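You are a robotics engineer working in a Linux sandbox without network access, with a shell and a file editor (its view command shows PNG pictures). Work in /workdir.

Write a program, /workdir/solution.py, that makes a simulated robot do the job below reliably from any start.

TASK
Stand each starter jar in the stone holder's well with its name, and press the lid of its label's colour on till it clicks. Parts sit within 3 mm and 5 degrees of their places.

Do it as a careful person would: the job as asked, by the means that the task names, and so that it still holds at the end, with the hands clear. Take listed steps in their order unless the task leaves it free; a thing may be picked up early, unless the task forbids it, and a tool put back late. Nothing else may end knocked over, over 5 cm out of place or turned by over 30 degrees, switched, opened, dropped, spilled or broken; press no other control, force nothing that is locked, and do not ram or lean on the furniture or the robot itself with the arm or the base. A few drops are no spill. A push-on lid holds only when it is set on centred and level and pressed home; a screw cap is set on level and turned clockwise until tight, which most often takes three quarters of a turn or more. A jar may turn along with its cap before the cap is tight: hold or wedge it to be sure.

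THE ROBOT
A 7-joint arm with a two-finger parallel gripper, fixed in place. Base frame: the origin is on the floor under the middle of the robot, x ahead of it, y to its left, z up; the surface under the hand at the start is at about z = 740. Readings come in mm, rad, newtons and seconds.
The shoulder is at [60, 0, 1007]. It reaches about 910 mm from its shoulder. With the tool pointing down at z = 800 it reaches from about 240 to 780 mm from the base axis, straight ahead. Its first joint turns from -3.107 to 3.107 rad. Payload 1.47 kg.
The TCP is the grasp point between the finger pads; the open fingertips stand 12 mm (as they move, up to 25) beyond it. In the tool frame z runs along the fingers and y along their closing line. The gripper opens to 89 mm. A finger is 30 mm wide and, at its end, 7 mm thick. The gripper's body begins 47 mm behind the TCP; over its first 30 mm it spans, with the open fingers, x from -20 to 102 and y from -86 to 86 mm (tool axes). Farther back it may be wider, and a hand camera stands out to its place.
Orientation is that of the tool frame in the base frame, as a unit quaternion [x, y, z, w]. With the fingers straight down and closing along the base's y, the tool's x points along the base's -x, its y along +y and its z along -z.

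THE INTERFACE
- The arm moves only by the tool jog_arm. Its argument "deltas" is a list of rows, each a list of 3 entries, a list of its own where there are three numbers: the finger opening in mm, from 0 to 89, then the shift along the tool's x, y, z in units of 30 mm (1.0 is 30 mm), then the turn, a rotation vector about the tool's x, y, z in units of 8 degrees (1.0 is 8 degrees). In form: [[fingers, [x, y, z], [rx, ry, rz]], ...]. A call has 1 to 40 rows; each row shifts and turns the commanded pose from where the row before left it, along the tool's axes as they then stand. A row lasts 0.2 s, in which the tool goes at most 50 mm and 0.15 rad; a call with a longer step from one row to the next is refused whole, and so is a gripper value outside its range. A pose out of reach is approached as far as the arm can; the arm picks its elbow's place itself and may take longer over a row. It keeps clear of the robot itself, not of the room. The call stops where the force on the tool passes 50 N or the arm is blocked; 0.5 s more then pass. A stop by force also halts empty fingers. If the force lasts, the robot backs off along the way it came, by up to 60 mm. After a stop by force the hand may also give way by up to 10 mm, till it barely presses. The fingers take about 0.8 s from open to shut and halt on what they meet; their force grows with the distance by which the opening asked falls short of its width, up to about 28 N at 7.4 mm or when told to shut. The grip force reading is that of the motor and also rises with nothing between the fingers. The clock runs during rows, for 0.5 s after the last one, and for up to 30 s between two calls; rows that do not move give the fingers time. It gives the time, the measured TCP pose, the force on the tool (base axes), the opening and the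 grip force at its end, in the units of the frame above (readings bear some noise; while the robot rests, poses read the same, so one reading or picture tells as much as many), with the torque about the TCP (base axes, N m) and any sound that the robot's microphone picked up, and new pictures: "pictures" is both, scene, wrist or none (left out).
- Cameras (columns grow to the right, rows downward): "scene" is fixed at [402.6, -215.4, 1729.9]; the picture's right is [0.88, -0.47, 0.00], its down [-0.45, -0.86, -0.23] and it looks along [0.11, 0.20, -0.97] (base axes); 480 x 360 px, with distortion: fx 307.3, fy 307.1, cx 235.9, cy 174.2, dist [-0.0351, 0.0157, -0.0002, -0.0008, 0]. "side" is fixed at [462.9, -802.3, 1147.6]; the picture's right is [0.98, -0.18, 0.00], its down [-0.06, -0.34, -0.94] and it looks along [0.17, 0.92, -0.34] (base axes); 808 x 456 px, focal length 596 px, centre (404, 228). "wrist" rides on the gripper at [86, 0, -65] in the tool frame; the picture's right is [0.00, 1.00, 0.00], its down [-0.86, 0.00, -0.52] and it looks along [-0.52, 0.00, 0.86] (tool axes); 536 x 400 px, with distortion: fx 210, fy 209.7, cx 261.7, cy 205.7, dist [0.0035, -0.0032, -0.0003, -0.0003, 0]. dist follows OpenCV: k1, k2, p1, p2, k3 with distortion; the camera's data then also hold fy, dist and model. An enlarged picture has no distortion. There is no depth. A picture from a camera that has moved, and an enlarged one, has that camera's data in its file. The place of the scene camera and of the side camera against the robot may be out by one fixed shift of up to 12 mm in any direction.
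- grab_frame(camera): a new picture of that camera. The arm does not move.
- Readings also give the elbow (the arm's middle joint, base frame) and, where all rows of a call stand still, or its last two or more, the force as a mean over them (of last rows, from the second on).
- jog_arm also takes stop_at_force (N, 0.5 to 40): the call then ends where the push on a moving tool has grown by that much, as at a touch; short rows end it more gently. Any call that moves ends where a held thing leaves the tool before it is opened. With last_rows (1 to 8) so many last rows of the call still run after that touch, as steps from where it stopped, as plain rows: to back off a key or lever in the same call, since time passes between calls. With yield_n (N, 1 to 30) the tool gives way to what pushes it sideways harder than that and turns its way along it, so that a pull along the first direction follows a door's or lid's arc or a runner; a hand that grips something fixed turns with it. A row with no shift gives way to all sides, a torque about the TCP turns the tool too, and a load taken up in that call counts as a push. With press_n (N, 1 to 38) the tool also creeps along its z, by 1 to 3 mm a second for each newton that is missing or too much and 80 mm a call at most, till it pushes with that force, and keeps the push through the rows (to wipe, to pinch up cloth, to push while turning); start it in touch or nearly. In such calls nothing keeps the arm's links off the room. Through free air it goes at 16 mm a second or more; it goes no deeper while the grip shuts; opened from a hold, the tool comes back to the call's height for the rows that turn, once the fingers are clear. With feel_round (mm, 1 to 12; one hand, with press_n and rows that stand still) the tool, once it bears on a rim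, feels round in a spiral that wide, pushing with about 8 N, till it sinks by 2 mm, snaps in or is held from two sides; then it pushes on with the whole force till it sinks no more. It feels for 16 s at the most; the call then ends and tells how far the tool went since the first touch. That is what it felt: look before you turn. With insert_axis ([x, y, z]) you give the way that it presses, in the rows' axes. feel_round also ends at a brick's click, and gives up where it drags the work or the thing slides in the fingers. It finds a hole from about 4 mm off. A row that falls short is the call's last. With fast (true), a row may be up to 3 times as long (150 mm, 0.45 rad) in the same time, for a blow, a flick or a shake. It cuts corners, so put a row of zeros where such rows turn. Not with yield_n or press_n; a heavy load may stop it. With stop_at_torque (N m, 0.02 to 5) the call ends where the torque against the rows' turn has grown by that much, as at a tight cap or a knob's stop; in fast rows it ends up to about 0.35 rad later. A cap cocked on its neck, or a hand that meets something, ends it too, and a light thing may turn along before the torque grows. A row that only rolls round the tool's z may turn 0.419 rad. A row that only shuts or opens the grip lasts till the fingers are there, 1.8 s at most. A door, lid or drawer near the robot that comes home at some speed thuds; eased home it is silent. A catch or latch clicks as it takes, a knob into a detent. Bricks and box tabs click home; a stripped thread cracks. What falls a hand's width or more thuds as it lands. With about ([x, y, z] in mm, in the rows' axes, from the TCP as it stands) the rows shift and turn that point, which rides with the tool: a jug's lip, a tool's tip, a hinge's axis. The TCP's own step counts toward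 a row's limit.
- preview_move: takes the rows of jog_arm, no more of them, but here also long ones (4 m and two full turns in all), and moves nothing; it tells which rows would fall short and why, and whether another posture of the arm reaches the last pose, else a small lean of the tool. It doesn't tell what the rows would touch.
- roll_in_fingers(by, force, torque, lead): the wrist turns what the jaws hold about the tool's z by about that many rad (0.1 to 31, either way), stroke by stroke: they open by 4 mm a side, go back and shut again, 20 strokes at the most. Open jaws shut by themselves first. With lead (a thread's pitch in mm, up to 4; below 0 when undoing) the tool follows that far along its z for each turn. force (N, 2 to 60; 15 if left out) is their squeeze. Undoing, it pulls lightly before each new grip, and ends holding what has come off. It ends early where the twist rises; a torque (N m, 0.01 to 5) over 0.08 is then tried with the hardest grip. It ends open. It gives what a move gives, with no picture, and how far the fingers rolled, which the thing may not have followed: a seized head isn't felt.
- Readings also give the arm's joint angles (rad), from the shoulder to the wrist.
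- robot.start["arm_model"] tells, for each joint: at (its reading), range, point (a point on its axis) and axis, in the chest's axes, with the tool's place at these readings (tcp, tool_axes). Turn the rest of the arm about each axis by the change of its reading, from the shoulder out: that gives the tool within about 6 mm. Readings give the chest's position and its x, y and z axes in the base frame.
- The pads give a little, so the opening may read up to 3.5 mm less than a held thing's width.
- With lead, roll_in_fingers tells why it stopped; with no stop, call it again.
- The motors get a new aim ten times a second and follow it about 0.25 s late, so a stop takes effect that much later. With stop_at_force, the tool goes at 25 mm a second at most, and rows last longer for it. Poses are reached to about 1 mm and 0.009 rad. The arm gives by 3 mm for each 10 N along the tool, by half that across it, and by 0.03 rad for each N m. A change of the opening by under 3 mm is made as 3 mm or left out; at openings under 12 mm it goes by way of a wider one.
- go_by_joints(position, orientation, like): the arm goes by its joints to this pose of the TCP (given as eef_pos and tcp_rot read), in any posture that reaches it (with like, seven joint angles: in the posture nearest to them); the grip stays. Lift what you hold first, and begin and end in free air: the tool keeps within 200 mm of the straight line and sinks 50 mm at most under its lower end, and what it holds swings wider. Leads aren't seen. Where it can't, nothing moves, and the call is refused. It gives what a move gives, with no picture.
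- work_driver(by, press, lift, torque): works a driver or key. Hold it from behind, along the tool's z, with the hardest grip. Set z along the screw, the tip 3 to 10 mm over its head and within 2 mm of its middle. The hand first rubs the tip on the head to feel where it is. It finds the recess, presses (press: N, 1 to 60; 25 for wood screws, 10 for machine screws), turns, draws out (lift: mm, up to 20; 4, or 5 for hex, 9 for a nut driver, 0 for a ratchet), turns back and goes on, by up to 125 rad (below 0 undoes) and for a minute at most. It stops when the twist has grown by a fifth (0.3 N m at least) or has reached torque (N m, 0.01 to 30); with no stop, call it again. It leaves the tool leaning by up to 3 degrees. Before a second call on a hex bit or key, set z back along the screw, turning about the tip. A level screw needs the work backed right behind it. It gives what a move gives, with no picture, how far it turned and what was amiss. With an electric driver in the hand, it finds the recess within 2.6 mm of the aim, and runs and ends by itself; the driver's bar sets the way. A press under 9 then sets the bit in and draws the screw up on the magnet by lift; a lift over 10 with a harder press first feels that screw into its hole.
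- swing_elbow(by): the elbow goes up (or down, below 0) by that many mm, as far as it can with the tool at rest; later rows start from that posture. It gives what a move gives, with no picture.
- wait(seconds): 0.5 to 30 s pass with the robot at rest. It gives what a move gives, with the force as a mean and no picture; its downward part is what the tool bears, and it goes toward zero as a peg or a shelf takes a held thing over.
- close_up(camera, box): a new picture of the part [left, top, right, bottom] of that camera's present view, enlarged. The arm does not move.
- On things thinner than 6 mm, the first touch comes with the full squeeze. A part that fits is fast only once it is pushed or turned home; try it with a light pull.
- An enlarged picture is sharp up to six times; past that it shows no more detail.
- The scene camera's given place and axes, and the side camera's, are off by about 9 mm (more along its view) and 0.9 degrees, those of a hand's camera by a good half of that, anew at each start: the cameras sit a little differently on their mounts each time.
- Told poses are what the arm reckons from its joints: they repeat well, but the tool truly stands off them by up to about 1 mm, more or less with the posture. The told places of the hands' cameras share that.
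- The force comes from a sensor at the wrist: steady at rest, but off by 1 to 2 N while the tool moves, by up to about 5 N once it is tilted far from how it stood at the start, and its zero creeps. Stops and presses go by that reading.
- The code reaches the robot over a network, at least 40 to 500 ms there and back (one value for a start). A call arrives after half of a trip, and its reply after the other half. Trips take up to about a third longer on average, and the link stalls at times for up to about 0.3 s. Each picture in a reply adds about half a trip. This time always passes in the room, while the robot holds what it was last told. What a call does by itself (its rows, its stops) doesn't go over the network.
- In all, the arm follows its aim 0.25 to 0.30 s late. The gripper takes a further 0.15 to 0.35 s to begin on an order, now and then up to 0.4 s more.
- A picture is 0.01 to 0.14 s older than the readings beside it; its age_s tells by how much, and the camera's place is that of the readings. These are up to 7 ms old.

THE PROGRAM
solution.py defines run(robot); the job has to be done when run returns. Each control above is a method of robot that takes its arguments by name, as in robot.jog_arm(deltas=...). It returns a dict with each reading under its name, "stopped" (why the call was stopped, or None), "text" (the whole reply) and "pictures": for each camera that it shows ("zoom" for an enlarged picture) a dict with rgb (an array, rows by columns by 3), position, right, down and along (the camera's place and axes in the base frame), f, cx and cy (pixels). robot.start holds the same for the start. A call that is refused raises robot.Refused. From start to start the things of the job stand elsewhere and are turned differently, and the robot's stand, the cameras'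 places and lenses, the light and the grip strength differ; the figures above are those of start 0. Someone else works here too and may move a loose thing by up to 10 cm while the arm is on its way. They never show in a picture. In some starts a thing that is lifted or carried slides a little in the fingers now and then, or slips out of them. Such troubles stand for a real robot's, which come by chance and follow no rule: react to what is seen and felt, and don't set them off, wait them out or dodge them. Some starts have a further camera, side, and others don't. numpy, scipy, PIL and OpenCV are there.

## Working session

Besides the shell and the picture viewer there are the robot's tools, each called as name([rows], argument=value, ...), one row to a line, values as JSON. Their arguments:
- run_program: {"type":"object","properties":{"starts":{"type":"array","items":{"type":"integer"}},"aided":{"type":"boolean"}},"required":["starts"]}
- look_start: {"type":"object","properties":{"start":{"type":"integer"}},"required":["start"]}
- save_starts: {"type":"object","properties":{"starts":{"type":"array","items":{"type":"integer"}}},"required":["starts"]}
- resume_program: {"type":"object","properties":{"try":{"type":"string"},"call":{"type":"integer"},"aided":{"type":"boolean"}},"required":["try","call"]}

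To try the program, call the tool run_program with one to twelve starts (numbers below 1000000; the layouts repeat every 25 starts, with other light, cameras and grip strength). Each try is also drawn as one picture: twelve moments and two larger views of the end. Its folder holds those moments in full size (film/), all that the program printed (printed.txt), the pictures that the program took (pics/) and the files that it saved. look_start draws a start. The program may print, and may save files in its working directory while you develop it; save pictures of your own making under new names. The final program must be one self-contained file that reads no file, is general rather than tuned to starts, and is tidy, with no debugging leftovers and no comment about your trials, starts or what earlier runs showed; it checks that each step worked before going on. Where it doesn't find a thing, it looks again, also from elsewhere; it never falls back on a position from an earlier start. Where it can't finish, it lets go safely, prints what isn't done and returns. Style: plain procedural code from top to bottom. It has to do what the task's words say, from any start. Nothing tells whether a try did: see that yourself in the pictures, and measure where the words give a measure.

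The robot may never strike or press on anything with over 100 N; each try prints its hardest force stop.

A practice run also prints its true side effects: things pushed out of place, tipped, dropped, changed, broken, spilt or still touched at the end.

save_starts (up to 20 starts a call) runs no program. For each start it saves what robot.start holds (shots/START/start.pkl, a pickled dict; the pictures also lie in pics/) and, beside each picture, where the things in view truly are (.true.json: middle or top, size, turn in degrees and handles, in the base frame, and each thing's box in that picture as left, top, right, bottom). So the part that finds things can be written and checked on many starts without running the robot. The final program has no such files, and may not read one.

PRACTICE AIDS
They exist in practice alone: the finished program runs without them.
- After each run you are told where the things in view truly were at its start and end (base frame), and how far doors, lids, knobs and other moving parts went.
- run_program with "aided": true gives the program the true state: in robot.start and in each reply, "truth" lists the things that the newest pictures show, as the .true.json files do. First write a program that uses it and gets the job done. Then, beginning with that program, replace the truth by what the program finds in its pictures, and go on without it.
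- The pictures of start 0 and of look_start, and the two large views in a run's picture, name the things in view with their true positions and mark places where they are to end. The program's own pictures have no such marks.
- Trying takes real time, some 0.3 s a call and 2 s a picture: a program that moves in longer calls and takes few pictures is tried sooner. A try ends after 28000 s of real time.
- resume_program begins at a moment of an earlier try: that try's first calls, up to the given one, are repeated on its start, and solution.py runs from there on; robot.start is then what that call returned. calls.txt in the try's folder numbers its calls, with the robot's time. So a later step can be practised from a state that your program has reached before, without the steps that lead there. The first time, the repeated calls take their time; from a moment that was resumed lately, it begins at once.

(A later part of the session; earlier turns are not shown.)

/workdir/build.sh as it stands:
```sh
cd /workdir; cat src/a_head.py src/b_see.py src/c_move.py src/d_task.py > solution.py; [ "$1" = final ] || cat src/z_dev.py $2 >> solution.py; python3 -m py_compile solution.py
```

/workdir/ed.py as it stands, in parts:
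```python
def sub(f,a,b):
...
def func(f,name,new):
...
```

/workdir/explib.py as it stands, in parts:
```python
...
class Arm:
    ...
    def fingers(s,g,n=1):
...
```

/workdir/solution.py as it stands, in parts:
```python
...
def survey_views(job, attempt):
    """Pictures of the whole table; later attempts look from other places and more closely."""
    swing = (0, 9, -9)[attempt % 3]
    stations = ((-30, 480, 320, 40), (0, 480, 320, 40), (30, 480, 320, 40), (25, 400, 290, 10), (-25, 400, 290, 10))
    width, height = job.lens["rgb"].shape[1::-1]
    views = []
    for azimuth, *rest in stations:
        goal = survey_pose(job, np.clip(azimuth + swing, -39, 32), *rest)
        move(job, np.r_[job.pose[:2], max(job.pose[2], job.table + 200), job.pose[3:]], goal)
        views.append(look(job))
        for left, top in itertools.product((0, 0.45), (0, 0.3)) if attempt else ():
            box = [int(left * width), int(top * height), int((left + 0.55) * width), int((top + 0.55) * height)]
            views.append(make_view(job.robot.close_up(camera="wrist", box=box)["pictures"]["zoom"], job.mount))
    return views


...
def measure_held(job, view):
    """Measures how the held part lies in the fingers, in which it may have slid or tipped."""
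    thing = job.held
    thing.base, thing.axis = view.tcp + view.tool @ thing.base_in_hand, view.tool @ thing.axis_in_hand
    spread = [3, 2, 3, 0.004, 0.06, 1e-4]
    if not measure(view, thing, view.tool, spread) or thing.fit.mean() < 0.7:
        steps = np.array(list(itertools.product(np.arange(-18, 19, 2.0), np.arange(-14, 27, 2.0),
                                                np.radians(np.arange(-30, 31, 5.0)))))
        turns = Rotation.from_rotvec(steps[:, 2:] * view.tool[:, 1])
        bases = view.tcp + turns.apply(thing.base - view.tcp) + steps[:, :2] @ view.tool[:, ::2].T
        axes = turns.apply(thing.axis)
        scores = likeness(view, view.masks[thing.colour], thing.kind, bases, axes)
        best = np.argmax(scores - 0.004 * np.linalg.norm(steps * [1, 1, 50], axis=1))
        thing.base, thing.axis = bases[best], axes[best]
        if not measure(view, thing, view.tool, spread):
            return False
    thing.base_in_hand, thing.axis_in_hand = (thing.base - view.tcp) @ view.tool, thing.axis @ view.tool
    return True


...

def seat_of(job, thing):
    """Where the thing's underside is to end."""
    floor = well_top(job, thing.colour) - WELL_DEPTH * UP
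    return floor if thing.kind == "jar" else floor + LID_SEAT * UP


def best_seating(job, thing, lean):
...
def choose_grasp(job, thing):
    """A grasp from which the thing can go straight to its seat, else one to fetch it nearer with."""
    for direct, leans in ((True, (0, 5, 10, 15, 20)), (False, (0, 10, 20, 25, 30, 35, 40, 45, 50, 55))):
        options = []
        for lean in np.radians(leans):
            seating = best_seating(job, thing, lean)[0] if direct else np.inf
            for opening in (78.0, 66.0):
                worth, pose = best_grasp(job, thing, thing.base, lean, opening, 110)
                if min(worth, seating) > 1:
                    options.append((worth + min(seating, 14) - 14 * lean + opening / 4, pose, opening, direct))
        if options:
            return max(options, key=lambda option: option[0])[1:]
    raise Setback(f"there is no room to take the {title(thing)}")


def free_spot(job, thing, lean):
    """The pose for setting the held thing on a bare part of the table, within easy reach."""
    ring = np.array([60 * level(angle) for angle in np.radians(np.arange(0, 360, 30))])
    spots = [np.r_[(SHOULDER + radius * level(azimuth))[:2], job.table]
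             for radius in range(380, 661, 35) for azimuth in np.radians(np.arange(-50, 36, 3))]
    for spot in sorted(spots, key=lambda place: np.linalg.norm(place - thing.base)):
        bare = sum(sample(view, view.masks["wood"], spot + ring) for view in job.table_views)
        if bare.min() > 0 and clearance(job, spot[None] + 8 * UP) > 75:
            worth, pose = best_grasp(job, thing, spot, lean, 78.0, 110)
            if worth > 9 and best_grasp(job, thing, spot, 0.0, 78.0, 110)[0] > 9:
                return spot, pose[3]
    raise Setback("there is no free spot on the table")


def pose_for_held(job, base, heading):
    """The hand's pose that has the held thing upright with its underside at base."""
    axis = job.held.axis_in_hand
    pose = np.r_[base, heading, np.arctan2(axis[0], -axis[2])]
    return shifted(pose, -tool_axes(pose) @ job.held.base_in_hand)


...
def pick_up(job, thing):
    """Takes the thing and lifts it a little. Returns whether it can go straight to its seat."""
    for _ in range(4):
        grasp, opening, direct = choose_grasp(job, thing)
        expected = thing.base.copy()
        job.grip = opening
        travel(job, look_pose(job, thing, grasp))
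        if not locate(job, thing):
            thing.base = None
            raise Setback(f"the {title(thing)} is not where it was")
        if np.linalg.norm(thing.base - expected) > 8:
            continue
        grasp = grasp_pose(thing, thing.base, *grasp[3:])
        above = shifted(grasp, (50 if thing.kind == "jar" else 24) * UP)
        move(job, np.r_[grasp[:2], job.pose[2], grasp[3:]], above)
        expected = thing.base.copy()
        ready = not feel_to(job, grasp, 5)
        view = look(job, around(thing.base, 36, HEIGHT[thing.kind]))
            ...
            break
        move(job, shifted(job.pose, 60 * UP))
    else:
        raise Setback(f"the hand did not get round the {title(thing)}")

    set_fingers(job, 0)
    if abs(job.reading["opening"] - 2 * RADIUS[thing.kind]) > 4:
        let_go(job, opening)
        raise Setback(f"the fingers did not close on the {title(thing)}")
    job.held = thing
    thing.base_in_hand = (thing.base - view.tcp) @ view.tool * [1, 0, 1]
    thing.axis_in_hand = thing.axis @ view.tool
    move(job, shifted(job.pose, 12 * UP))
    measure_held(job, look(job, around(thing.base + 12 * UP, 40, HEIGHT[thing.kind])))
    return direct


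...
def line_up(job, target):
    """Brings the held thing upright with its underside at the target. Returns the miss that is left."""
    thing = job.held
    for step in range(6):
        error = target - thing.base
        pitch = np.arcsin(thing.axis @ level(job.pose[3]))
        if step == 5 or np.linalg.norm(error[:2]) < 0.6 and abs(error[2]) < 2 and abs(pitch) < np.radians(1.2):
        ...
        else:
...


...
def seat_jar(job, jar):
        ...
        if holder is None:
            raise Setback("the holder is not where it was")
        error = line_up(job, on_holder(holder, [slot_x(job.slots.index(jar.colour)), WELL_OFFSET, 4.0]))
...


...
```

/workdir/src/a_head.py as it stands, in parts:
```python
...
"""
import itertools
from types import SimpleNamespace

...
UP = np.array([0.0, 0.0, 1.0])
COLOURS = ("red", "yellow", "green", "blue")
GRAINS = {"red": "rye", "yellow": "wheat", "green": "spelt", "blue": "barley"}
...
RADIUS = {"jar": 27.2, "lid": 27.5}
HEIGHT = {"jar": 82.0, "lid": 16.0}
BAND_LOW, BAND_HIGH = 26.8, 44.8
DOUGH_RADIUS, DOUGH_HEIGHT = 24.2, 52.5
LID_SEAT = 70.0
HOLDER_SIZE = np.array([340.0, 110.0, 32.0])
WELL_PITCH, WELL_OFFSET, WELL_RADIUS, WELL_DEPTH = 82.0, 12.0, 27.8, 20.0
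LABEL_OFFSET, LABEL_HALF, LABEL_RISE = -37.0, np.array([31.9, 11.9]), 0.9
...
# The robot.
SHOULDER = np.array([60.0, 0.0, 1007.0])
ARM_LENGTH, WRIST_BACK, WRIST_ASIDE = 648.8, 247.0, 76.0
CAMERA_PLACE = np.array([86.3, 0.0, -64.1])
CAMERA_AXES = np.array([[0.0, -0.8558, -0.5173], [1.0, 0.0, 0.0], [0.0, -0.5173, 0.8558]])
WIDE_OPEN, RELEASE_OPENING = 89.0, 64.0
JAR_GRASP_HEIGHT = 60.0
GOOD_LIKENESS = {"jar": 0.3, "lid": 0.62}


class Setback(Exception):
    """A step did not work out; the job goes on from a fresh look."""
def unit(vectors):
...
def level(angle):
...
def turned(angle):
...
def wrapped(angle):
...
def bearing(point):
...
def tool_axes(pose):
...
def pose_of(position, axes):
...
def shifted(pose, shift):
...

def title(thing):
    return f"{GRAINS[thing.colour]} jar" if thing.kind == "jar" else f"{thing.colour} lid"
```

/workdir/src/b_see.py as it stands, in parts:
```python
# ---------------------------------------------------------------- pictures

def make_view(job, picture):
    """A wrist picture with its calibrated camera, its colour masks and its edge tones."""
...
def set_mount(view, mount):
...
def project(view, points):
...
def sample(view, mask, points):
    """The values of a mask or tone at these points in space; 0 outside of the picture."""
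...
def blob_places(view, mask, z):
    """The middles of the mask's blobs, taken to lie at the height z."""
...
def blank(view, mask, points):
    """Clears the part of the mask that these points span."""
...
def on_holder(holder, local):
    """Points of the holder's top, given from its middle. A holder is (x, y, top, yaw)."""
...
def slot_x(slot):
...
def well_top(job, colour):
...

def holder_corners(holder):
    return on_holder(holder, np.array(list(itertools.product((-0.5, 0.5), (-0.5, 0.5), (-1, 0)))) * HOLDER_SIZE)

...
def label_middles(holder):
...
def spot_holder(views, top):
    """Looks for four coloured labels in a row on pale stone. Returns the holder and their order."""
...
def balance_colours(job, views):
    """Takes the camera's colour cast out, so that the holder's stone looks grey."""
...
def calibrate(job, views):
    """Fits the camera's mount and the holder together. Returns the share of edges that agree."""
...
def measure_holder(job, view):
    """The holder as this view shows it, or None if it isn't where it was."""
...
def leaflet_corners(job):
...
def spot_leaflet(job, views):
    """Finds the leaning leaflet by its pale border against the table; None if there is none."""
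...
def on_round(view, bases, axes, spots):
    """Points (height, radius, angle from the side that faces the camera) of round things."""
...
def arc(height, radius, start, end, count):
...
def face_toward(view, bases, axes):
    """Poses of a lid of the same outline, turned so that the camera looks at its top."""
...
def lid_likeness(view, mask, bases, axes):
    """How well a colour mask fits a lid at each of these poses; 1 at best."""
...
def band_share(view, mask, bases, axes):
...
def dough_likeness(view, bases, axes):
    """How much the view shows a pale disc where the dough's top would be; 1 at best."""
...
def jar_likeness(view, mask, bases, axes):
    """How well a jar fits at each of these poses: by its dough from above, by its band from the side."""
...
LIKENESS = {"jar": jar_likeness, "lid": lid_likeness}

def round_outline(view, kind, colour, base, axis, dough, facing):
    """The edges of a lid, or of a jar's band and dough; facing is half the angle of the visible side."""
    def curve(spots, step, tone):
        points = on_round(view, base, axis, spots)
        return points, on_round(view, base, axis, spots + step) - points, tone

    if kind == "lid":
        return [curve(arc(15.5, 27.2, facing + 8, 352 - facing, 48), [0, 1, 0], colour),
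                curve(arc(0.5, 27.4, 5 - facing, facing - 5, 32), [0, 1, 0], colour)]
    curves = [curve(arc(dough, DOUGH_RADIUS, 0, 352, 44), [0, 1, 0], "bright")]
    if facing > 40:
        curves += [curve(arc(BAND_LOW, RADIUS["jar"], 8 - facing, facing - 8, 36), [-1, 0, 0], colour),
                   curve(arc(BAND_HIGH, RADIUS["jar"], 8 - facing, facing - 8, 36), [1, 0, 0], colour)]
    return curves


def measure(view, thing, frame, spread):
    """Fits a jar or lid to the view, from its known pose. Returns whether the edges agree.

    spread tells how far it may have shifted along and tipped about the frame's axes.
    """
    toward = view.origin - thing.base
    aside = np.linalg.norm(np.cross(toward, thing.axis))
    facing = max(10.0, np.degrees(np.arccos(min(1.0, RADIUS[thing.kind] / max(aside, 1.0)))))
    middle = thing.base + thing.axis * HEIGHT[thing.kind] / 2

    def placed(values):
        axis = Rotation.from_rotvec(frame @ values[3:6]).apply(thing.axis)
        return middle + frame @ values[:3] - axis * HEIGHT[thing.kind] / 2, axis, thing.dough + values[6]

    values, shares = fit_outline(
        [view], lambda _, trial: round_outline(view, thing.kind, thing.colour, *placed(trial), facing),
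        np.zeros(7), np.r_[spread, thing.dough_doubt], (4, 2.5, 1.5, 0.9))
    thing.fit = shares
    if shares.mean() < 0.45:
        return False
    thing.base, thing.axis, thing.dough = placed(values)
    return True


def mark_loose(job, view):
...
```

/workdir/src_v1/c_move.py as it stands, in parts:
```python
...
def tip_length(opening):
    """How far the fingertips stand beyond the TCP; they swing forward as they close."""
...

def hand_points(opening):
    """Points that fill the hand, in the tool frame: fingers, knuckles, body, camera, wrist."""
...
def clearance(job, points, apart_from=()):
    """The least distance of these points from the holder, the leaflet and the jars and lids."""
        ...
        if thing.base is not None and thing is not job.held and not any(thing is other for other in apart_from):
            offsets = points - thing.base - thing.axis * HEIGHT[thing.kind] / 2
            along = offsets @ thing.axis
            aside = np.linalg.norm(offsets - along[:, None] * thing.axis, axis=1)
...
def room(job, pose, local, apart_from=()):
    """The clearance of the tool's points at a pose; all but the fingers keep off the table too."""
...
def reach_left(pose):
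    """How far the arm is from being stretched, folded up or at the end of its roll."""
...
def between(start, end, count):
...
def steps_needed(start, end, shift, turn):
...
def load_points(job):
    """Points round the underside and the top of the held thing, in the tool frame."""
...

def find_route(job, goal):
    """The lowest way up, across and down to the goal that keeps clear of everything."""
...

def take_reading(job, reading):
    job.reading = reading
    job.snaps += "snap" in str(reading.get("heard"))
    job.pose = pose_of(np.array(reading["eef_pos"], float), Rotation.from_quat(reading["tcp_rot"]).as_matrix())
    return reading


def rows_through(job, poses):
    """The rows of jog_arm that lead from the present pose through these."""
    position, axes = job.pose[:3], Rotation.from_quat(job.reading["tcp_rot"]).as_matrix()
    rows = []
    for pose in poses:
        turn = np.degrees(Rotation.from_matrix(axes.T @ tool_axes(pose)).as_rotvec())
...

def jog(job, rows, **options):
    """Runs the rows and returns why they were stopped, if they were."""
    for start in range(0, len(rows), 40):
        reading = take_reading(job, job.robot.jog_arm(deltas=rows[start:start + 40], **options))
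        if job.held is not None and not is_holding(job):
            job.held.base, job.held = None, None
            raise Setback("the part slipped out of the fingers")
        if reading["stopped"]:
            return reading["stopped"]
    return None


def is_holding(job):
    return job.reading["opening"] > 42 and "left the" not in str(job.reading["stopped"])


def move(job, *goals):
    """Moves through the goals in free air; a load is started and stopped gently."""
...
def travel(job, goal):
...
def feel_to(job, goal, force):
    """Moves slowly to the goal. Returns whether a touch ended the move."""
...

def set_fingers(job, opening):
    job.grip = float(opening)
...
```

```bash
cd /workdir && cat > e4.py <<'EOF'
from ed import *
# ---- head
sub('a_head.py','''JAR_GRASP_HEIGHT = 60.0
GOOD_LIKENESS = {"jar": 0.3, "lid": 0.62}
''','''LEAST_LEAN, MOST_LEAN = np.radians(-35), np.radians(60)
JAR_GRASP_HEIGHT = 60.0
CARRY_HEIGHT = {"jar": 46.0, "lid": 18.0}
GOOD_LIKENESS = {"jar": 0.35, "lid": 0.5}
''')
sub('a_head.py','''COLOURS = (''','''CORNERS = np.array(list(itertools.product((-1, 1), repeat=3)))
COLOURS = (''')
func('a_head.py','slant','')
sub('a_head.py','''def title(thing):''','''def middle_of(thing):
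    return thing.base + thing.axis * HEIGHT[thing.kind] / 2


def half_extent(kind, axes):
    """How far a jar or lid with these axes reaches from its middle along x, y and z."""
    return np.abs(axes) * HEIGHT[kind] / 2 + RADIUS[kind] * np.sqrt(np.maximum(1 - axes ** 2, 0))


def box_round(thing, margin):
    return middle_of(thing) + CORNERS * (half_extent(thing.kind, thing.axis) + margin)


def title(thing):''')
# ---- see
sub('b_see.py','''    return on_holder(holder, np.array(list(itertools.product((-0.5, 0.5), (-0.5, 0.5), (-1, 0)))) * HOLDER_SIZE)''',
 '''    return on_holder(holder, (CORNERS - UP) * HOLDER_SIZE / 2)''')
sub('b_see.py','''def holder_corners(holder):''','''def seat_of(job, thing):
    """Where the thing's underside is to end."""
    return well_top(job, thing.colour) + ((LID_SEAT if thing.kind == "lid" else 0) - WELL_DEPTH) * UP


def holder_corners(holder):''')
s=open('/workdir/src/b_see.py').read()
i=s.index('def round_outline(')
s=s[:i]+'''def round_outline(view, kind, colour, base, axis, dough, facing):
    """The edges of a lid, or of a jar's band and dough; facing is half the angle of the visible side."""
    def curve(spots, step, tone):
        points = on_round(view, base, axis, spots)
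        return points, on_round(view, base, axis, spots + step) - points, tone

    if kind == "lid":
        base, axis = face_toward(view, base, axis)
        return [curve(arc(15.5, 27.2, facing + 8, 352 - facing, 48), [0, 1, 0], colour),
                curve(arc(0.5, 27.4, 5 - facing, facing - 5, 32), [0, 1, 0], colour)]
    curves = [curve(arc(dough, DOUGH_RADIUS, 0, 352, 44), [0, 1, 0], "bright")]
    if facing > 40:
        curves += [curve(arc(BAND_LOW, RADIUS["jar"], 8 - facing, facing - 8, 36), [-1, 0, 0], colour),
                   curve(arc(BAND_HIGH, RADIUS["jar"], 8 - facing, facing - 8, 36), [1, 0, 0], colour)]
    return curves


def measure(view, thing, frame, spread):
    """Fits a jar or lid to the view, from its known pose. Returns the share of edges that agree.

    spread tells how far it may have shifted along and tipped about the frame's axes. The thing
    keeps its pose, and the share is 0, if the fit is a poor one.
    """
    aside = np.linalg.norm(np.cross(view.origin - thing.base, thing.axis))
    facing = max(10.0, np.degrees(np.arccos(min(1.0, RADIUS[thing.kind] / max(aside, 1.0)))))

    def placed(values):
        axis = Rotation.from_rotvec(frame @ values[3:6]).apply(thing.axis)
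        base = middle_of(thing) + frame @ values[:3] - axis * HEIGHT[thing.kind] / 2
        return base, axis, thing.dough + values[6]

    values, shares = fit_outline(
        [view], lambda _, trial: round_outline(view, thing.kind, thing.colour, *placed(trial), facing),
        np.zeros(7), np.r_[spread, thing.dough_doubt], (4, 2.5, 1.5, 0.9))
    if shares.mean() < 0.45:
        return 0.0
    thing.base, thing.axis, thing.dough = placed(values)
    return shares.mean()


def tell_sides(view, lid):
    """Turns the lid's axis the right way: its open side shows a light rim round a darker hollow."""
    base, axis = face_toward(view, lid.base, lid.axis)
    rim, inside = (sample(view, view.tones["bright"], on_round(view, base, axis, arc(HEIGHT["lid"], radius, 90, 270, 15)))
                   for radius in (25.5, 21.5))
    hollow = np.median(rim / np.maximum(inside, 1)) > 1.15
    lid.base, lid.axis = (base + HEIGHT["lid"] * axis, -axis) if hollow else (base, axis)


def band_colour(views, base):
    """The colour of the band of a jar that stands at base, and its lead over the next colour."""
    weights = []
    for view in views:
        edges = project(view, base + np.outer([BAND_LOW, BAND_HIGH], UP))
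        in_view = (edges > 0).all() and (edges < view.size).all()
        weights.append(in_view * min(np.linalg.norm(edges[1] - edges[0]), 10) ** 2)
    shares = np.dot(weights, [[band_share(view, view.loose[c], base, UP) for c in COLOURS] for view in views])
    second, first = np.sort(shares)[-2:] / max(sum(weights), 1)
    return COLOURS[shares.argmax()], first - second


# ---------------------------------------------------------------- searching the table

def mark_loose(job, view):
    """Notes where the view shows each colour apart from the holder's label and the leaflet."""
    view.loose = {}
    for slot, colour in enumerate(job.slots):
        view.loose[colour] = mask = view.masks[colour].astype(np.uint8)
        label = CORNERS * np.r_[LABEL_HALF + 2, 0] + [slot_x(slot), LABEL_OFFSET, 0]
        blank(view, mask, on_holder(job.holder, label))
        if job.leaflet is not None:
            blank(view, mask, leaflet_corners(job))


def ground(job, kind, points):
    """The height at which a jar or lid would rest at these points: on the table, the holder or a seat."""
    local = (points - job.holder[:3]) @ turned(job.holder[3])
    heights = np.where((np.abs(local[:, :2]) < HOLDER_SIZE[:2] / 2).all(1), job.holder[2], job.table)
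    for colour in COLOURS:
        seat = seat_of(job, job.things[kind, colour])
        if kind == "jar" or job.things["jar", colour].placed:
            heights[np.linalg.norm(points[:, :2] - seat[:2], axis=1) < 16] = seat[2]
    return heights


def square_round(job, kind, place, half, step):
    """Resting places in a square round this place."""
    steps = np.arange(-half, half + 0.1, step)
    bases = place + np.stack(np.meshgrid(steps, steps, 0), -1).reshape(-1, 3)
    bases[:, 2] = ground(job, kind, bases)
    return bases


def best_views(scores, count):
    """The mean score in the best few of the views; in the others a thing may be hidden."""
    return np.sort(scores, axis=0)[-count:].mean(0)


def peak(bases, scores):
    best = bases[scores.argmax()]
    return scores.max(), bases[(scores >= scores.max() - 0.03) & (bases[:, 2] == best[2])].mean(0)


def spot_jars(job, views):
    """Finds upright jars by their dough and tells them apart by their bands. Returns their bases by colour."""
    bases = square_round(job, "jar", np.array([600.0, 0.0, 0.0]), 660, 6)
    bases = bases[(bases[:, 0] > 230) & (np.linalg.norm(bases - SHOULDER, axis=1) < TABLE_REACH)]
    scores = best_views([dough_likeness(view, bases, UP) for view in views if "dist" in view.picture], 2)
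    found = {}
    for _ in range(10):
        place = bases[scores.argmax()]
        scores[np.linalg.norm(bases - place, axis=1) < 45] = -1
        near = square_round(job, "jar", place, 8, 1)
        score, base = peak(near, best_views([dough_likeness(view, near, UP) for view in views], 2))
        colour, lead = band_colour(views, base)
        if score > 0.6 and lead > 0.1 and score + lead > found.get(colour, (0,))[0]:
            found[colour] = (score + lead, base)
    return {colour: base for colour, (_, base) in found.items()}


def spot_lid(job, views, colour):
    """Looks for the lid lying flat anywhere in the views. Returns its likeness, base and axis."""
    best = (0.0, None)
    for view in views:
        for place in blob_places(view, view.loose[colour], job.table + 11)[:4]:
            if np.linalg.norm(place - SHOULDER) < TABLE_REACH:
                bases = square_round(job, "lid", place, 18, 1.5)
                place = peak(bases, lid_likeness(view, view.masks[colour], bases, UP))[1]
                bases = square_round(job, "lid", place, 5, 1)
                scores = best_views([lid_likeness(each, each.masks[colour], bases, UP) for each in views], 2)
                best = max(best, peak(bases, scores), key=lambda option: option[0])
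    return *best, UP


def search_pose(job, views, masks, thing, middles, axes):
    """Narrows trial poses down to the one that looks most like the thing. Returns likeness, base and axis."""
    chance = np.random.default_rng(0)
    for spread in (8, 5, 3.5, 2.5, 1.5, 1, 0.5):
        bases = middles - axes * HEIGHT[thing.kind] / 2
        scores = best_views([LIKENESS[thing.kind](view, mask, bases, axes) for view, mask in zip(views, masks)], 3)
        rise = middles[:, 2] - half_extent(thing.kind, axes)[:, 2] - job.table
        order = np.argsort(np.maximum(0.001 * rise, -0.03 * rise) - scores)
        found = scores[order[0]], bases[order[0]], axes[order[0]]
        picks = np.resize(order[:50], 1500)
        middles = middles[picks] + chance.normal(0, spread, (1500, 3))
        axes = unit(axes[picks] + chance.normal(0, spread / 30, (1500, 3)))
    return found


def spot_fallen(job, views, thing):
    """Looks for the thing in any pose, anywhere in the views. Returns its likeness, base and axis."""
    masks = [view.loose[thing.colour].copy() for view in views]
    other = job.things["lid" if thing.kind == "jar" else "jar", thing.colour]
    if thing.kind == "jar" and other.base is not None:
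        for view, mask in zip(views, masks):
            blank(view, mask, box_round(other, 1))
    places = [place for view, mask in zip(views, masks) for height in range(10, 111, 10)
              for place in blob_places(view, mask, job.table + height)[:3]
              if np.linalg.norm(place - SHOULDER) < TABLE_REACH]
    if not places:
        return 0.0, None, UP
    chance = np.random.default_rng(0)
    middles = chance.choice(np.array(places), 20000) + chance.normal(0, 12, (20000, 3))
    axes = unit(chance.normal(0, 1, (20000, 3)))
    axes[:, 2] = np.abs(axes[:, 2]) * (chance.random(20000) < 0.6)
    return search_pose(job, views, masks, thing, middles, unit(axes))
'''
open('/workdir/src/b_see.py','w').write(s)
sub('a_head.py','SHOULDER = np.array([60.0, 0.0, 1007.0])\n','SHOULDER = np.array([60.0, 0.0, 1007.0])\nTABLE_REACH = 1020.0\n')
# ---- move
sub('c_move.py','''            offsets = points - thing.base - thing.axis * HEIGHT[thing.kind] / 2
''','''            offsets = points - middle_of(thing)
''')
func('c_move.py','find_route','''
def rising_heights(poses, is_clear):
    """The heights at which the hand gets through these poses without ever going down; None if it can't."""
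    heights, height = [], poses[0, 2]
    for pose in poses:
        while height < 1200 and not is_clear(np.r_[pose[:2], height, pose[3:]]):
            height += 10
        heights.append(height)
    return np.array(heights) if height < 1200 else None


def find_route(job, goal):
    """A clear way to the goal: low over the table with a load, higher than any jar without one."""
    local, floor = hand_points(max(job.reading["opening"], job.grip)), HEIGHT["jar"] + 10
    if job.held is not None:
        local, floor = np.vstack([local, load_points(job)]), CARRY_HEIGHT[job.held.kind]

    def is_clear(pose):
        return pose[2] + (local @ tool_axes(pose)[2]).min() > job.table + floor and room(job, pose, local) > margin

    middle = (job.pose + goal) / 2
    aside = np.cross(unit((goal - job.pose)[:3] * [1, 1, 0]), UP)
    swerves = [size * aside for size in (0, 60, -60, 120, -120)] + [-130 * level(bearing(middle))]
    for margin in (16.0, 8.0):
        routes = []
        for swerve in swerves:
            corner = shifted(middle, swerve)
            first, second = (between(a, b, steps_needed(a, b, 15, 0.1)) for a, b in ((job.pose, corner), (corner, goal)))
            poses = np.vstack([first, second[1:]])
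            there, back = rising_heights(poses, is_clear), rising_heights(poses[::-1], is_clear)
            if there is None or back is None:
                continue
            heights = np.minimum(there, back[::-1])
            steps = np.maximum(heights[:-1], heights[1:])
            route = []
            for index, (pose, before, after) in enumerate(zip(poses, np.r_[job.pose[2], steps], np.r_[steps, goal[2]])):
                if before != after or index in (len(first) - 1, len(poses) - 1):
                    route += [np.r_[pose[:2], height, pose[3:]] for height in (before, after)]
            poses[:, 2] = heights
            if min(reach_left(pose) for pose in poses) > 0:
                routes.append(((heights - job.table).sum() + np.linalg.norm(swerve), route))
        if routes:
            return min(routes, key=lambda option: option[0])[1]
    raise Setback("there is no clear way for the hand")
''')
func('c_move.py','take_reading','''
def take_reading(job, reading):
    job.reading, job.axes = reading, Rotation.from_quat(reading["tcp_rot"]).as_matrix()
    job.pose = pose_of(np.array(reading["eef_pos"], float), job.axes)
    job.clicks += "snap" in str(reading.get("heard"))
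    if job.held is not None:
        job.held.base = job.pose[:3] + job.axes @ job.held.base_in_hand
        job.held.axis = job.axes @ job.held.axis_in_hand
''')
sub('c_move.py','''    position, axes = job.pose[:3], Rotation.from_quat(job.reading["tcp_rot"]).as_matrix()
    rows = []
''','''    position, axes, rows = job.pose[:3], job.axes, []
''')
func('c_move.py','is_holding','')
func('c_move.py','jog','''
def jog(job, rows, **options):
    """Runs the rows and returns why they were stopped, if they were."""
    for start in range(0, len(rows), 40):
        take_reading(job, job.robot.jog_arm(deltas=rows[start:start + 40], **options))
        stopped = job.reading["stopped"]
        if job.held is not None and (job.reading["opening"] < 42 or "left the tool" in str(stopped)):
            thing = job.held
            let_go(job, RELEASE_OPENING)
            thing.base = None
            raise Setback(f"the {title(thing)} slipped out of the fingers")
        if stopped:
            return stopped
    return None
''')
func('c_move.py','set_fingers','''
def stand_still(job, count, **options):
    jog(job, [[job.grip, [0, 0, 0], [0, 0, 0]]] * count, **options)


def set_fingers(job, opening):
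    job.grip = float(opening)
    stand_still(job, 2)


def let_go(job, opening):
    job.held = None
    set_fingers(job, opening)
    move(job, shifted(job.pose, 60 * UP))


def borne_weight(job):
    take_reading(job, job.robot.wait(seconds=0.5))
    return -job.reading.get("mean force", job.reading["ft_force"])[2]
''')
func('c_move.py','around','')
func('c_move.py','look','''
def enlarge(job, box):
    reply = job.robot.close_up(camera="wrist", box=[int(edge) for edge in box])
    return make_view(job, reply["pictures"]["zoom"])


def look(job, points):
    """A wrist picture, enlarged round these points."""
    camera = SimpleNamespace(picture=job.lens, told_axes=job.axes @ CAMERA_AXES,
                             told_origin=job.pose[:3] + job.axes @ CAMERA_PLACE)
    set_mount(camera, job.mount)
    size = np.array(job.lens["rgb"].shape[1::-1])
    pixels = project(camera, points)
    low = np.clip(pixels.min(0) - 8, 0, size - 100)
    return enlarge(job, (*low, *np.clip(pixels.max(0) + 8, low + 100, size)))
''')
EOF
python3 e4.py && cat > src/d_task.py <<'EOF'


# ---------------------------------------------------------------- finding things

def survey_pose(job, azimuth, radius, height, lean):
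    place = SHOULDER + radius * level(np.radians(azimuth))
    return np.array([place[0], place[1], job.table + height, np.radians(azimuth), np.radians(lean)])


def survey_views(job, attempt):
    """Pictures of the whole table; later attempts look from other places and more closely."""
    size, views = np.array(job.lens["rgb"].shape[1::-1]), []
    for station in SURVEY_STATIONS[attempt]:
        if job.holder is None:
            move(job, survey_pose(job, *station))
        else:
            travel(job, survey_pose(job, *station))
        views.append(make_view(job, job.robot.grab_frame(camera="wrist")["pictures"]["wrist"]))
        for corner in itertools.product((0, 0.45), (0, 0.3)) if attempt else ():
            views.append(enlarge(job, (*size * corner, *size * np.add(corner, 0.55))))
    return views


def look_at_holder(job, turn, lean, distance):
    """A picture of the whole holder, from as near the pose asked as the arm gets."""
    pose = np.r_[0, 0, 0, bearing(job.holder) + turn, lean]
    pose[:3] = job.holder[:3] - tool_axes(pose) @ (CAMERA_PLACE + distance * CAMERA_AXES[:, 2])
    easy = SHOULDER + 480 * level(bearing(job.holder))
    while np.linalg.norm(easy - pose[:3]) > 15:
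        if reach_left(pose) > 15 and room(job, pose, hand_points(WIDE_OPEN)) > 30:
            break
        pose = shifted(pose, 15 * unit(easy - pose[:3]))
    travel(job, pose)
    corners = holder_corners(job.holder)
    return look(job, np.vstack([corners, corners + 70 * UP]))


def find_holder(job, views):
    """Measures the holder, and on it the camera's mount, unless it is known and has stayed in place."""
    holder, slots = spot_holder(views, job.table + HOLDER_SIZE[2])
    if holder is None:
        return
    if job.calibrated and np.linalg.norm(label_middles(holder) - label_middles(job.holder), axis=1).max() < 12:
        return
    job.holder, job.slots = holder, slots
    balance_colours(job, views)
    calibrate(job, views)
    job.leaflet = spot_leaflet(job, views)
    views += [look_at_holder(job, *side) for side in ((-1.5, 0.0, 290), (0.0, 0.45, 250), (1.5, 0.0, 290))]
    job.calibrated = calibrate(job, views) > 0.25
    for thing in job.things.values():
        if thing.placed:
            thing.base = seat_of(job, thing)


def find_parts(job, views):
    """Updates the poses of the loose jars and lids that the views show."""
    jars = spot_jars(job, views)
    for thing in job.things.values():
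        if thing.placed:
            continue
        if thing.kind == "lid":
            score, base, axis = spot_lid(job, views, thing.colour)
        else:
            score, base, axis = float(thing.colour in jars), jars.get(thing.colour), UP
        if score < 0.85 and thing.base is None:
            fallen = spot_fallen(job, views, thing)
            if fallen[0] > score + 0.05:
                score, base, axis = fallen
        if score > (0.8 if thing.base is not None else GOOD_LIKENESS[thing.kind]):
            thing.base, thing.axis = base, axis


def survey(job):
    """Looks over the table until the holder, the leaflet and the parts that are missing are found."""
    job.grip = WIDE_OPEN
    for attempt in range(len(SURVEY_STATIONS)):
        views = survey_views(job, attempt)
        find_holder(job, views)
        if job.calibrated:
            leaflet = spot_leaflet(job, views)
            job.leaflet = job.leaflet if leaflet is None else leaflet
            for view in views:
                mark_loose(job, view)
            job.table_views = views
            find_parts(job, views)
            if job.leaflet is not None and all(t.base is not None or t.given_up for t in job.things.values()):
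                break
    if not job.calibrated:
        raise Setback("the holder can't be made out")
    job.in_doubt = False


def is_settled(job, thing):
    """Whether the thing stands flat on ground of a known height."""
    gap = middle_of(thing)[2] - HEIGHT[thing.kind] / 2 - ground(job, thing.kind, thing.base[None])[0]
    on_jar = thing.kind == "lid" and thing.base[2] > job.holder[2] + 20
    return abs(thing.axis[2]) > 0.998 and abs(gap) < 2 and not on_jar


def measure_resting(job, view, thing):
    """Refines the pose of a thing that is not held. Returns whether the view shows it there."""
    if is_settled(job, thing):
        return measure(view, thing, np.eye(3), [3, 3, 0.4, 1e-4, 1e-4, 1e-4]) > 0
    if thing.kind == "lid" or thing.axis[2] > 0.85:
        return measure(view, thing, np.eye(3), [4, 4, 4, 0.1, 0.1, 0.1]) > 0
    return jar_likeness(view, view.masks[thing.colour], thing.base, thing.axis) > 0.2


def locate(job, thing):
    """Finds the thing from the present pose, at or near where it was. Returns whether it did."""
    view = look(job, box_round(thing, 22))
    mask = view.masks[thing.colour]
    if is_settled(job, thing):
        bases = square_round(job, thing.kind, thing.base, 16, 1)
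        score, thing.base = peak(bases, LIKENESS[thing.kind](view, mask, bases, UP))
        thing.axis = UP
    else:
        score, thing.base, thing.axis = search_pose(job, [view], [mask], thing, middle_of(thing)[None], thing.axis[None])
    if score < GOOD_LIKENESS[thing.kind] or not measure_resting(job, view, thing):
        return False
    if thing.kind == "lid":
        tell_sides(view, thing)
    elif is_settled(job, thing):
        thing.dough_doubt = min(thing.dough_doubt, 0.5)
        mark_loose(job, view)
        colour, lead = band_colour([view], thing.base)
        return colour == thing.colour or lead < 0.3
    return True


def measure_held(job):
    """Measures how the held part lies in the fingers, in which it may have slid or tipped.

    Returns the picture, which also shows what is under the part, or None if the part can't be made out.
    """
    thing = job.held
    view = look(job, np.vstack([box_round(thing, 12), np.r_[thing.base[:2], job.holder[2]] + CORNERS * [75, 75, 0]]))
    spread = [3, 2, 3, 0.004, 0.06, 1e-4]
    thing.base, thing.axis = view.tcp + view.tool @ thing.base_in_hand, view.tool @ thing.axis_in_hand
    if measure(view, thing, view.tool, spread) < 0.7:
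        steps = np.array(list(itertools.product(np.arange(-18, 19, 2.0), np.arange(-14, 27, 2.0),
                                                np.radians(np.arange(-30, 31, 5.0)))))
        turns = Rotation.from_rotvec(steps[:, 2:] * view.tool[:, 1])
        bases = view.tcp + turns.apply(thing.base - view.tcp) + steps[:, :2] @ view.tool[:, ::2].T
        axes = turns.apply(thing.axis)
        scores = LIKENESS[thing.kind](view, view.masks[thing.colour], bases, axes)
        best = np.argmax(scores - 0.004 * np.linalg.norm(steps * [1, 1, 50], axis=1))
        thing.base, thing.axis = bases[best], axes[best]
        if not measure(view, thing, view.tool, spread):
            take_reading(job, job.reading | {"heard": None})
            return None
    thing.base_in_hand, thing.axis_in_hand = (thing.base - view.tcp) @ view.tool, thing.axis @ view.tool
    return view


# ---------------------------------------------------------------- choosing poses

def upright_lean(axis_in_hand):
    """The lean of the hand at which a thing that lies so in the fingers is upright."""
    return np.arctan2(axis_in_hand[0], -axis_in_hand[2])


def resting_pitch(lean, slack=1e-3):
    """The most upright pitch at which a thing of this upright lean can be set down."""
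    return next(pitch for pitch in (0, np.pi / 2, -np.pi / 2, np.pi)
                if LEAST_LEAN - slack <= wrapped(lean - pitch) <= MOST_LEAN + slack)


def grasp_pose(job, kind, base, axis, heading, lean):
    """The hand's pose that has a jar or lid of this pose between the finger pads."""
    pose = np.r_[base + JAR_GRASP_HEIGHT * axis, heading, lean]
    tool, tip = tool_axes(pose), tip_length(2 * RADIUS[kind])
    if kind == "lid":
        face = axis if axis @ tool[:, 2] < 0 else -axis
        slope = upright_lean(face @ tool)
        nip = np.array([-13 * np.clip(slope / np.radians(40), -1, 1), 0.0, tip])
        depth = 2.5 + (FINGER_HALF - abs(nip[0])) * abs(np.sin(slope))
        pose[:3] = base + axis * HEIGHT["lid"] / 2 + face * (depth - HEIGHT["lid"] / 2) - tool @ nip
    pose[2] = max(pose[2], job.table + 2.5 + tip * np.cos(lean) + FINGER_HALF * abs(np.sin(lean)))
    return pose


def worth_of(job, pose, opening, rise, apart_from):
    """How good a pose is, in mm, for its room, its reach and its roll; below 0 it won't do."""
    reach = min(reach_left(pose), reach_left(shifted(pose, rise * UP)))
    if reach < 4:
        return -np.inf
    gap = room(job, pose, hand_points(opening), apart_from)
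    return min(gap, 6 + (gap - 6) / 2, 14) + min(reach, 14) / 4 - 4.5 - abs(pose[3] - bearing(pose))


def headings_for(base, axis):
    if abs(axis[2]) > 0.975:
        return bearing(base) + np.radians(np.arange(-120, 121, 10))
    return [bearing(base) + wrapped(np.arctan2(axis[1], axis[0]) + back - bearing(base)) for back in (0, np.pi)]


def best_seating(job, thing, lean):
    """The worth and the heading of the best pose of this lean for holding the thing at its seat."""
    seat, pair = seat_of(job, thing), (thing, job.things["jar", thing.colour])
    return max((worth_of(job, grasp_pose(job, thing.kind, seat, UP, heading, lean), RELEASE_OPENING, 60, pair), heading)
               for heading in headings_for(seat, UP))


def choose_grasp(job, thing, base, axis):
    """The grasp that gets the thing furthest. Returns its rank, pose and opening, or None.

    Rank 0 goes straight to the seat; 1 to 3 let the thing be set down upright, on its side or upside down.
    """
    seating = {step: best_seating(job, thing, np.radians(5 * step))[0] for step in range(5)}
    ranks = [[], [], [], []]
    for heading, lean in itertools.product(headings_for(base, axis), np.linspace(LEAST_LEAN, MOST_LEAN, 20)):
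        pose = grasp_pose(job, thing.kind, base, axis, heading, lean)
        upright = upright_lean(axis @ tool_axes(pose))
        ease = seating.get(round(np.degrees(upright) / 5), -1)
        if ease > 0:
            ranks[0].append((pose, ease))
        ranks[1 + round(abs(resting_pitch(upright)) / (np.pi / 2))].append((pose, 0))
    for rank, poses in enumerate(ranks):
        options = [(worth + ease - 14 * abs(pose[4]) + opening / 4, pose, opening)
                   for (pose, ease), opening in itertools.product(poses, (78.0, 66.0))
                   if (worth := worth_of(job, pose, opening, 100, [thing])) > 0]
        if options:
            return rank, *max(options, key=lambda option: option[0])[1:]
    return None


def pose_for_held(job, base, heading):
    """The hand's pose that has the held thing upright with its underside at base."""
    pose = np.r_[base, heading, upright_lean(job.held.axis_in_hand)]
    return shifted(pose, -tool_axes(pose) @ job.held.base_in_hand)


def resting_pose(job, spot, heading):
    """The hand's pose that has the held thing resting on the spot, as upright as it can be."""
    lean = upright_lean(job.held.axis_in_hand)
    pose = np.r_[spot, heading, np.clip(wrapped(lean - resting_pitch(lean, 0.14)), LEAST_LEAN, MOST_LEAN)]
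    points = load_points(job) @ tool_axes(pose).T
    return shifted(pose, -np.r_[points[:, :2].mean(0), points[:, 2].min()])


def free_spot(job):
    """A bare spot of the table and a heading for setting the held thing down, so that it is easy to take again."""
    thing, options = job.held, []
    wanted = round(abs(resting_pitch(upright_lean(thing.axis_in_hand), 0.14)) / (np.pi / 2))
    ring = np.array([60 * level(angle) for angle in np.radians(np.arange(0, 360, 30))])
    spots = [np.r_[(SHOULDER + radius * level(azimuth))[:2], job.table]
             for radius in range(380, 661, 35) for azimuth in np.radians(np.arange(-50, 36, 4))]
    for spot in sorted(spots, key=lambda place: np.linalg.norm(place - thing.base)):
        bare = sum(sample(view, view.masks["wood"], spot + ring) for view in job.table_views)
        if bare.min() == 0 or clearance(job, spot[None] + 8 * UP) < 80:
            continue
        for heading in bearing(spot) + np.radians([0, 20, -20, 45, -45, 70, -70]):
            pose = resting_pose(job, spot, heading)
            if worth_of(job, pose, 78.0, 100, [thing]) > 4:
                tool = tool_axes(pose)
                grasp = choose_grasp(job, thing, pose[:3] + tool @ thing.base_in_hand, tool @ thing.axis_in_hand)
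                options.append((4 if grasp is None else grasp[0], len(options), spot, heading))
                break
        if options and (options[-1][0] <= wanted or len(options) > 15):
            break
    if not options:
        raise Setback("there is no free spot on the table")
    return min(options)[2:]


# ---------------------------------------------------------------- taking and setting down

def look_pose(job, grasp):
    """A pose straight over the grasp, with the fingers clear of everything."""
    pose = shifted(grasp, 80 * UP)
    while room(job, pose, hand_points(job.grip)) < 17 and pose[2] < grasp[2] + 160:
        pose = shifted(pose, 10 * UP)
    return pose


def look_over(job, thing):
    """Moves over the thing and measures it there. Returns the rank and the pose of the grasp for it."""
    for _ in range(4):
        grasp = choose_grasp(job, thing, thing.base, thing.axis)
        if grasp is None:
            raise Setback(f"there is no room to take the {title(thing)}")
        rank, pose, job.grip = grasp
        middle, axis = middle_of(thing), thing.axis
        travel(job, look_pose(job, pose))
        if not locate(job, thing):
            thing.base = None
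            raise Setback(f"the {title(thing)} is not where it was")
        if np.linalg.norm(middle_of(thing) - middle) < 7 and thing.axis @ axis > 0.99:
            return rank, grasp_pose(job, thing.kind, thing.base, thing.axis, *pose[3:])
    raise Setback(f"the pictures of the {title(thing)} do not agree")


def pick_up(job, thing, grasp):
    """Takes the thing and lifts it a little. Returns the weight that this has added to the hand."""
    middle = middle_of(thing)
    move(job, np.r_[grasp[:2], job.pose[2], grasp[3:]])
    if feel_to(job, grasp, 5):
        move(job, shifted(job.pose, UP))
    view = look(job, box_round(thing, 10))
    if job.pose[2] > grasp[2] + 5 or not measure_resting(job, view, thing) or np.linalg.norm(middle_of(thing) - middle) > 5:
        let_go(job, job.grip)
        raise Setback(f"the fingers did not get round the {title(thing)}")
    opening, tare = job.grip, borne_weight(job)
    set_fingers(job, 0)
    if abs(job.reading["opening"] - 2 * RADIUS[thing.kind]) > 4:
        let_go(job, opening)
        raise Setback(f"the fingers did not close on the {title(thing)}")
    job.held = thing
    thing.base_in_hand = (thing.base - view.tcp) @ view.tool * [1, 0, 1]
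    thing.axis_in_hand = unit(thing.axis @ view.tool * [1, 0, 1])
    move(job, shifted(job.pose, 10 * UP))
    return borne_weight(job) - tare


def set_down(job):
    """Puts the held thing on a free spot of the table."""
    thing = job.held
    spot, heading = free_spot(job)
    travel(job, resting_pose(job, spot + (CARRY_HEIGHT[thing.kind] + 2) * UP, heading))
    if thing.kind == "lid" or thing.axis @ job.axes[:, 2] < -0.4:
        measure_held(job)
    move(job, resting_pose(job, spot + 15 * UP, heading))
    if not feel_to(job, shifted(job.pose, -35 * UP), 3):
        raise Setback(f"the {title(thing)} did not meet the table")
    axis = UP * np.sign(thing.axis[2]) if abs(thing.axis[2]) > 0.7 else unit(thing.axis * [1, 1, 0])
    middle = np.r_[middle_of(thing)[:2], job.table + half_extent(thing.kind, axis)[2]]
    thing.base, thing.axis = middle - axis * HEIGHT[thing.kind] / 2, axis
    let_go(job, 78)


# ---------------------------------------------------------------- seating jars and lids

def look_at_held(job):
    view = measure_held(job)
    if view is None:
        raise Setback(f"the {title(job.held)} can't be made out in the fingers")
    return view


def line_up(job, target):
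    """Brings the held thing upright with its underside at the target. Returns the miss that is left."""
    thing = job.held
    for step in range(6):
        error = target - thing.base
        pitch = np.arcsin(thing.axis @ level(job.pose[3]))
        if step == 5 or np.linalg.norm(error[:2]) < 0.6 and abs(error[2]) < 2 and abs(pitch) < np.radians(1.2):
            return error * [1, 1, 0]
        move(job, shifted(job.pose, error) if abs(pitch) < np.radians(0.8) else pose_for_held(job, target, job.pose[3]))
        look_at_held(job)


def carry_over(job, rim):
    """Carries the held thing to a little over the middle of the rim that it is to enter."""
    lean = upright_lean(job.held.axis_in_hand)
    worth, heading = best_seating(job, job.held, lean)
    if worth < -1 or not -0.2 < lean < 0.45:
        raise Setback(f"the {title(job.held)} can't reach its seat as it is held")
    travel(job, pose_for_held(job, rim + 18 * UP, heading))


def measure_rim(job, view):
    """The middle of the rim, of a well or of a jar, that the held thing is to enter."""
    holder, jar = measure_holder(job, view), job.things["jar", job.held.colour]
    if holder is not None:
        well = on_holder(holder, [slot_x(job.slots.index(jar.colour)), WELL_OFFSET, 0])
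        if jar is job.held:
            return well
        jar.base = well - WELL_DEPTH * UP
    if jar is not job.held and (measure(view, jar, np.eye(3), [1, 1, 0.4, 1e-4, 1e-4, 1e-4]) or holder is not None):
        return jar.base + HEIGHT["jar"] * UP
    job.calibrated = False
    raise Setback("the holder is not where it was")


def lower_into(job, rim, depth):
    """Lowers the held thing through the rim until it rests on its seat, this far below."""
    thing = job.held
    for _ in range(5):
        carry_over(job, rim)
        rim = measure_rim(job, look_at_held(job))
        error = line_up(job, rim + 4 * UP)
        touched = feel_to(job, shifted(job.pose, error - (depth + 12) * UP), 4)
        if touched and thing.base[2] < rim[2] - depth + 6:
            return
    raise Setback(f"the {title(thing)} does not go onto its seat")


def press_down(job, force):
    stand_still(job, 8, press_n=force, insert_axis=(job.axes.T @ -UP).tolist())


def press_on_top(job, lid):
    """Presses on the middle of the lid with the shut fingers."""
    corner = job.axes @ [-FINGER_HALF * np.clip(job.pose[4] / 0.05, -1, 1), 0, tip_length(0)]
    set_fingers(job, 0)
    move(job, np.r_[lid.base + (HEIGHT["lid"] + 14) * UP - corner, job.pose[3:]])
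    if feel_to(job, shifted(job.pose, -20 * UP), 4):
        press_down(job, 36)
    move(job, shifted(job.pose, 40 * UP))
    set_fingers(job, RELEASE_OPENING)


def is_seated(job, thing):
    return np.linalg.norm(thing.base - seat_of(job, thing)) < 3.5 and thing.axis[2] > np.cos(np.radians(5))


def release_on_seat(job):
    thing = job.held
    thing.base, thing.axis = np.r_[thing.base[:2], seat_of(job, thing)[2]], UP
    let_go(job, RELEASE_OPENING)


def confirm_seated(job, thing):
    if not (locate(job, thing) and is_seated(job, thing)):
        thing.base = None
        raise Setback(f"the {title(thing)} has not stayed on its seat")
    thing.placed = True


def seat_jar(job, jar):
    lower_into(job, well_top(job, jar.colour), WELL_DEPTH)
    release_on_seat(job)
    confirm_seated(job, jar)


def seat_lid(job, lid):
    clicks = job.clicks
    lower_into(job, job.things["jar", lid.colour].base + HEIGHT["jar"] * UP, HEIGHT["jar"] - LID_SEAT)
    press_down(job, 25)
    release_on_seat(job)
    if job.clicks == clicks:
        press_on_top(job, lid)
    if job.clicks == clicks:
        raise Setback(f"the {title(lid)} did not click")
    confirm_seated(job, lid)


# ---------------------------------------------------------------- the job

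def advance(job, thing):
    """Takes the thing to its seat or, if it lies badly, to where it is easier to take."""
    rank, grasp = look_over(job, thing)
    seated = is_seated(job, thing)
    if seated and thing.kind == "jar":
        thing.placed = True
        return
    weight = pick_up(job, thing, grasp)
    if seated and weight > JAR_WEIGHT / 2 + LID_WEIGHT:
        feel_to(job, shifted(job.pose, -20 * UP), 4)
        release_on_seat(job)
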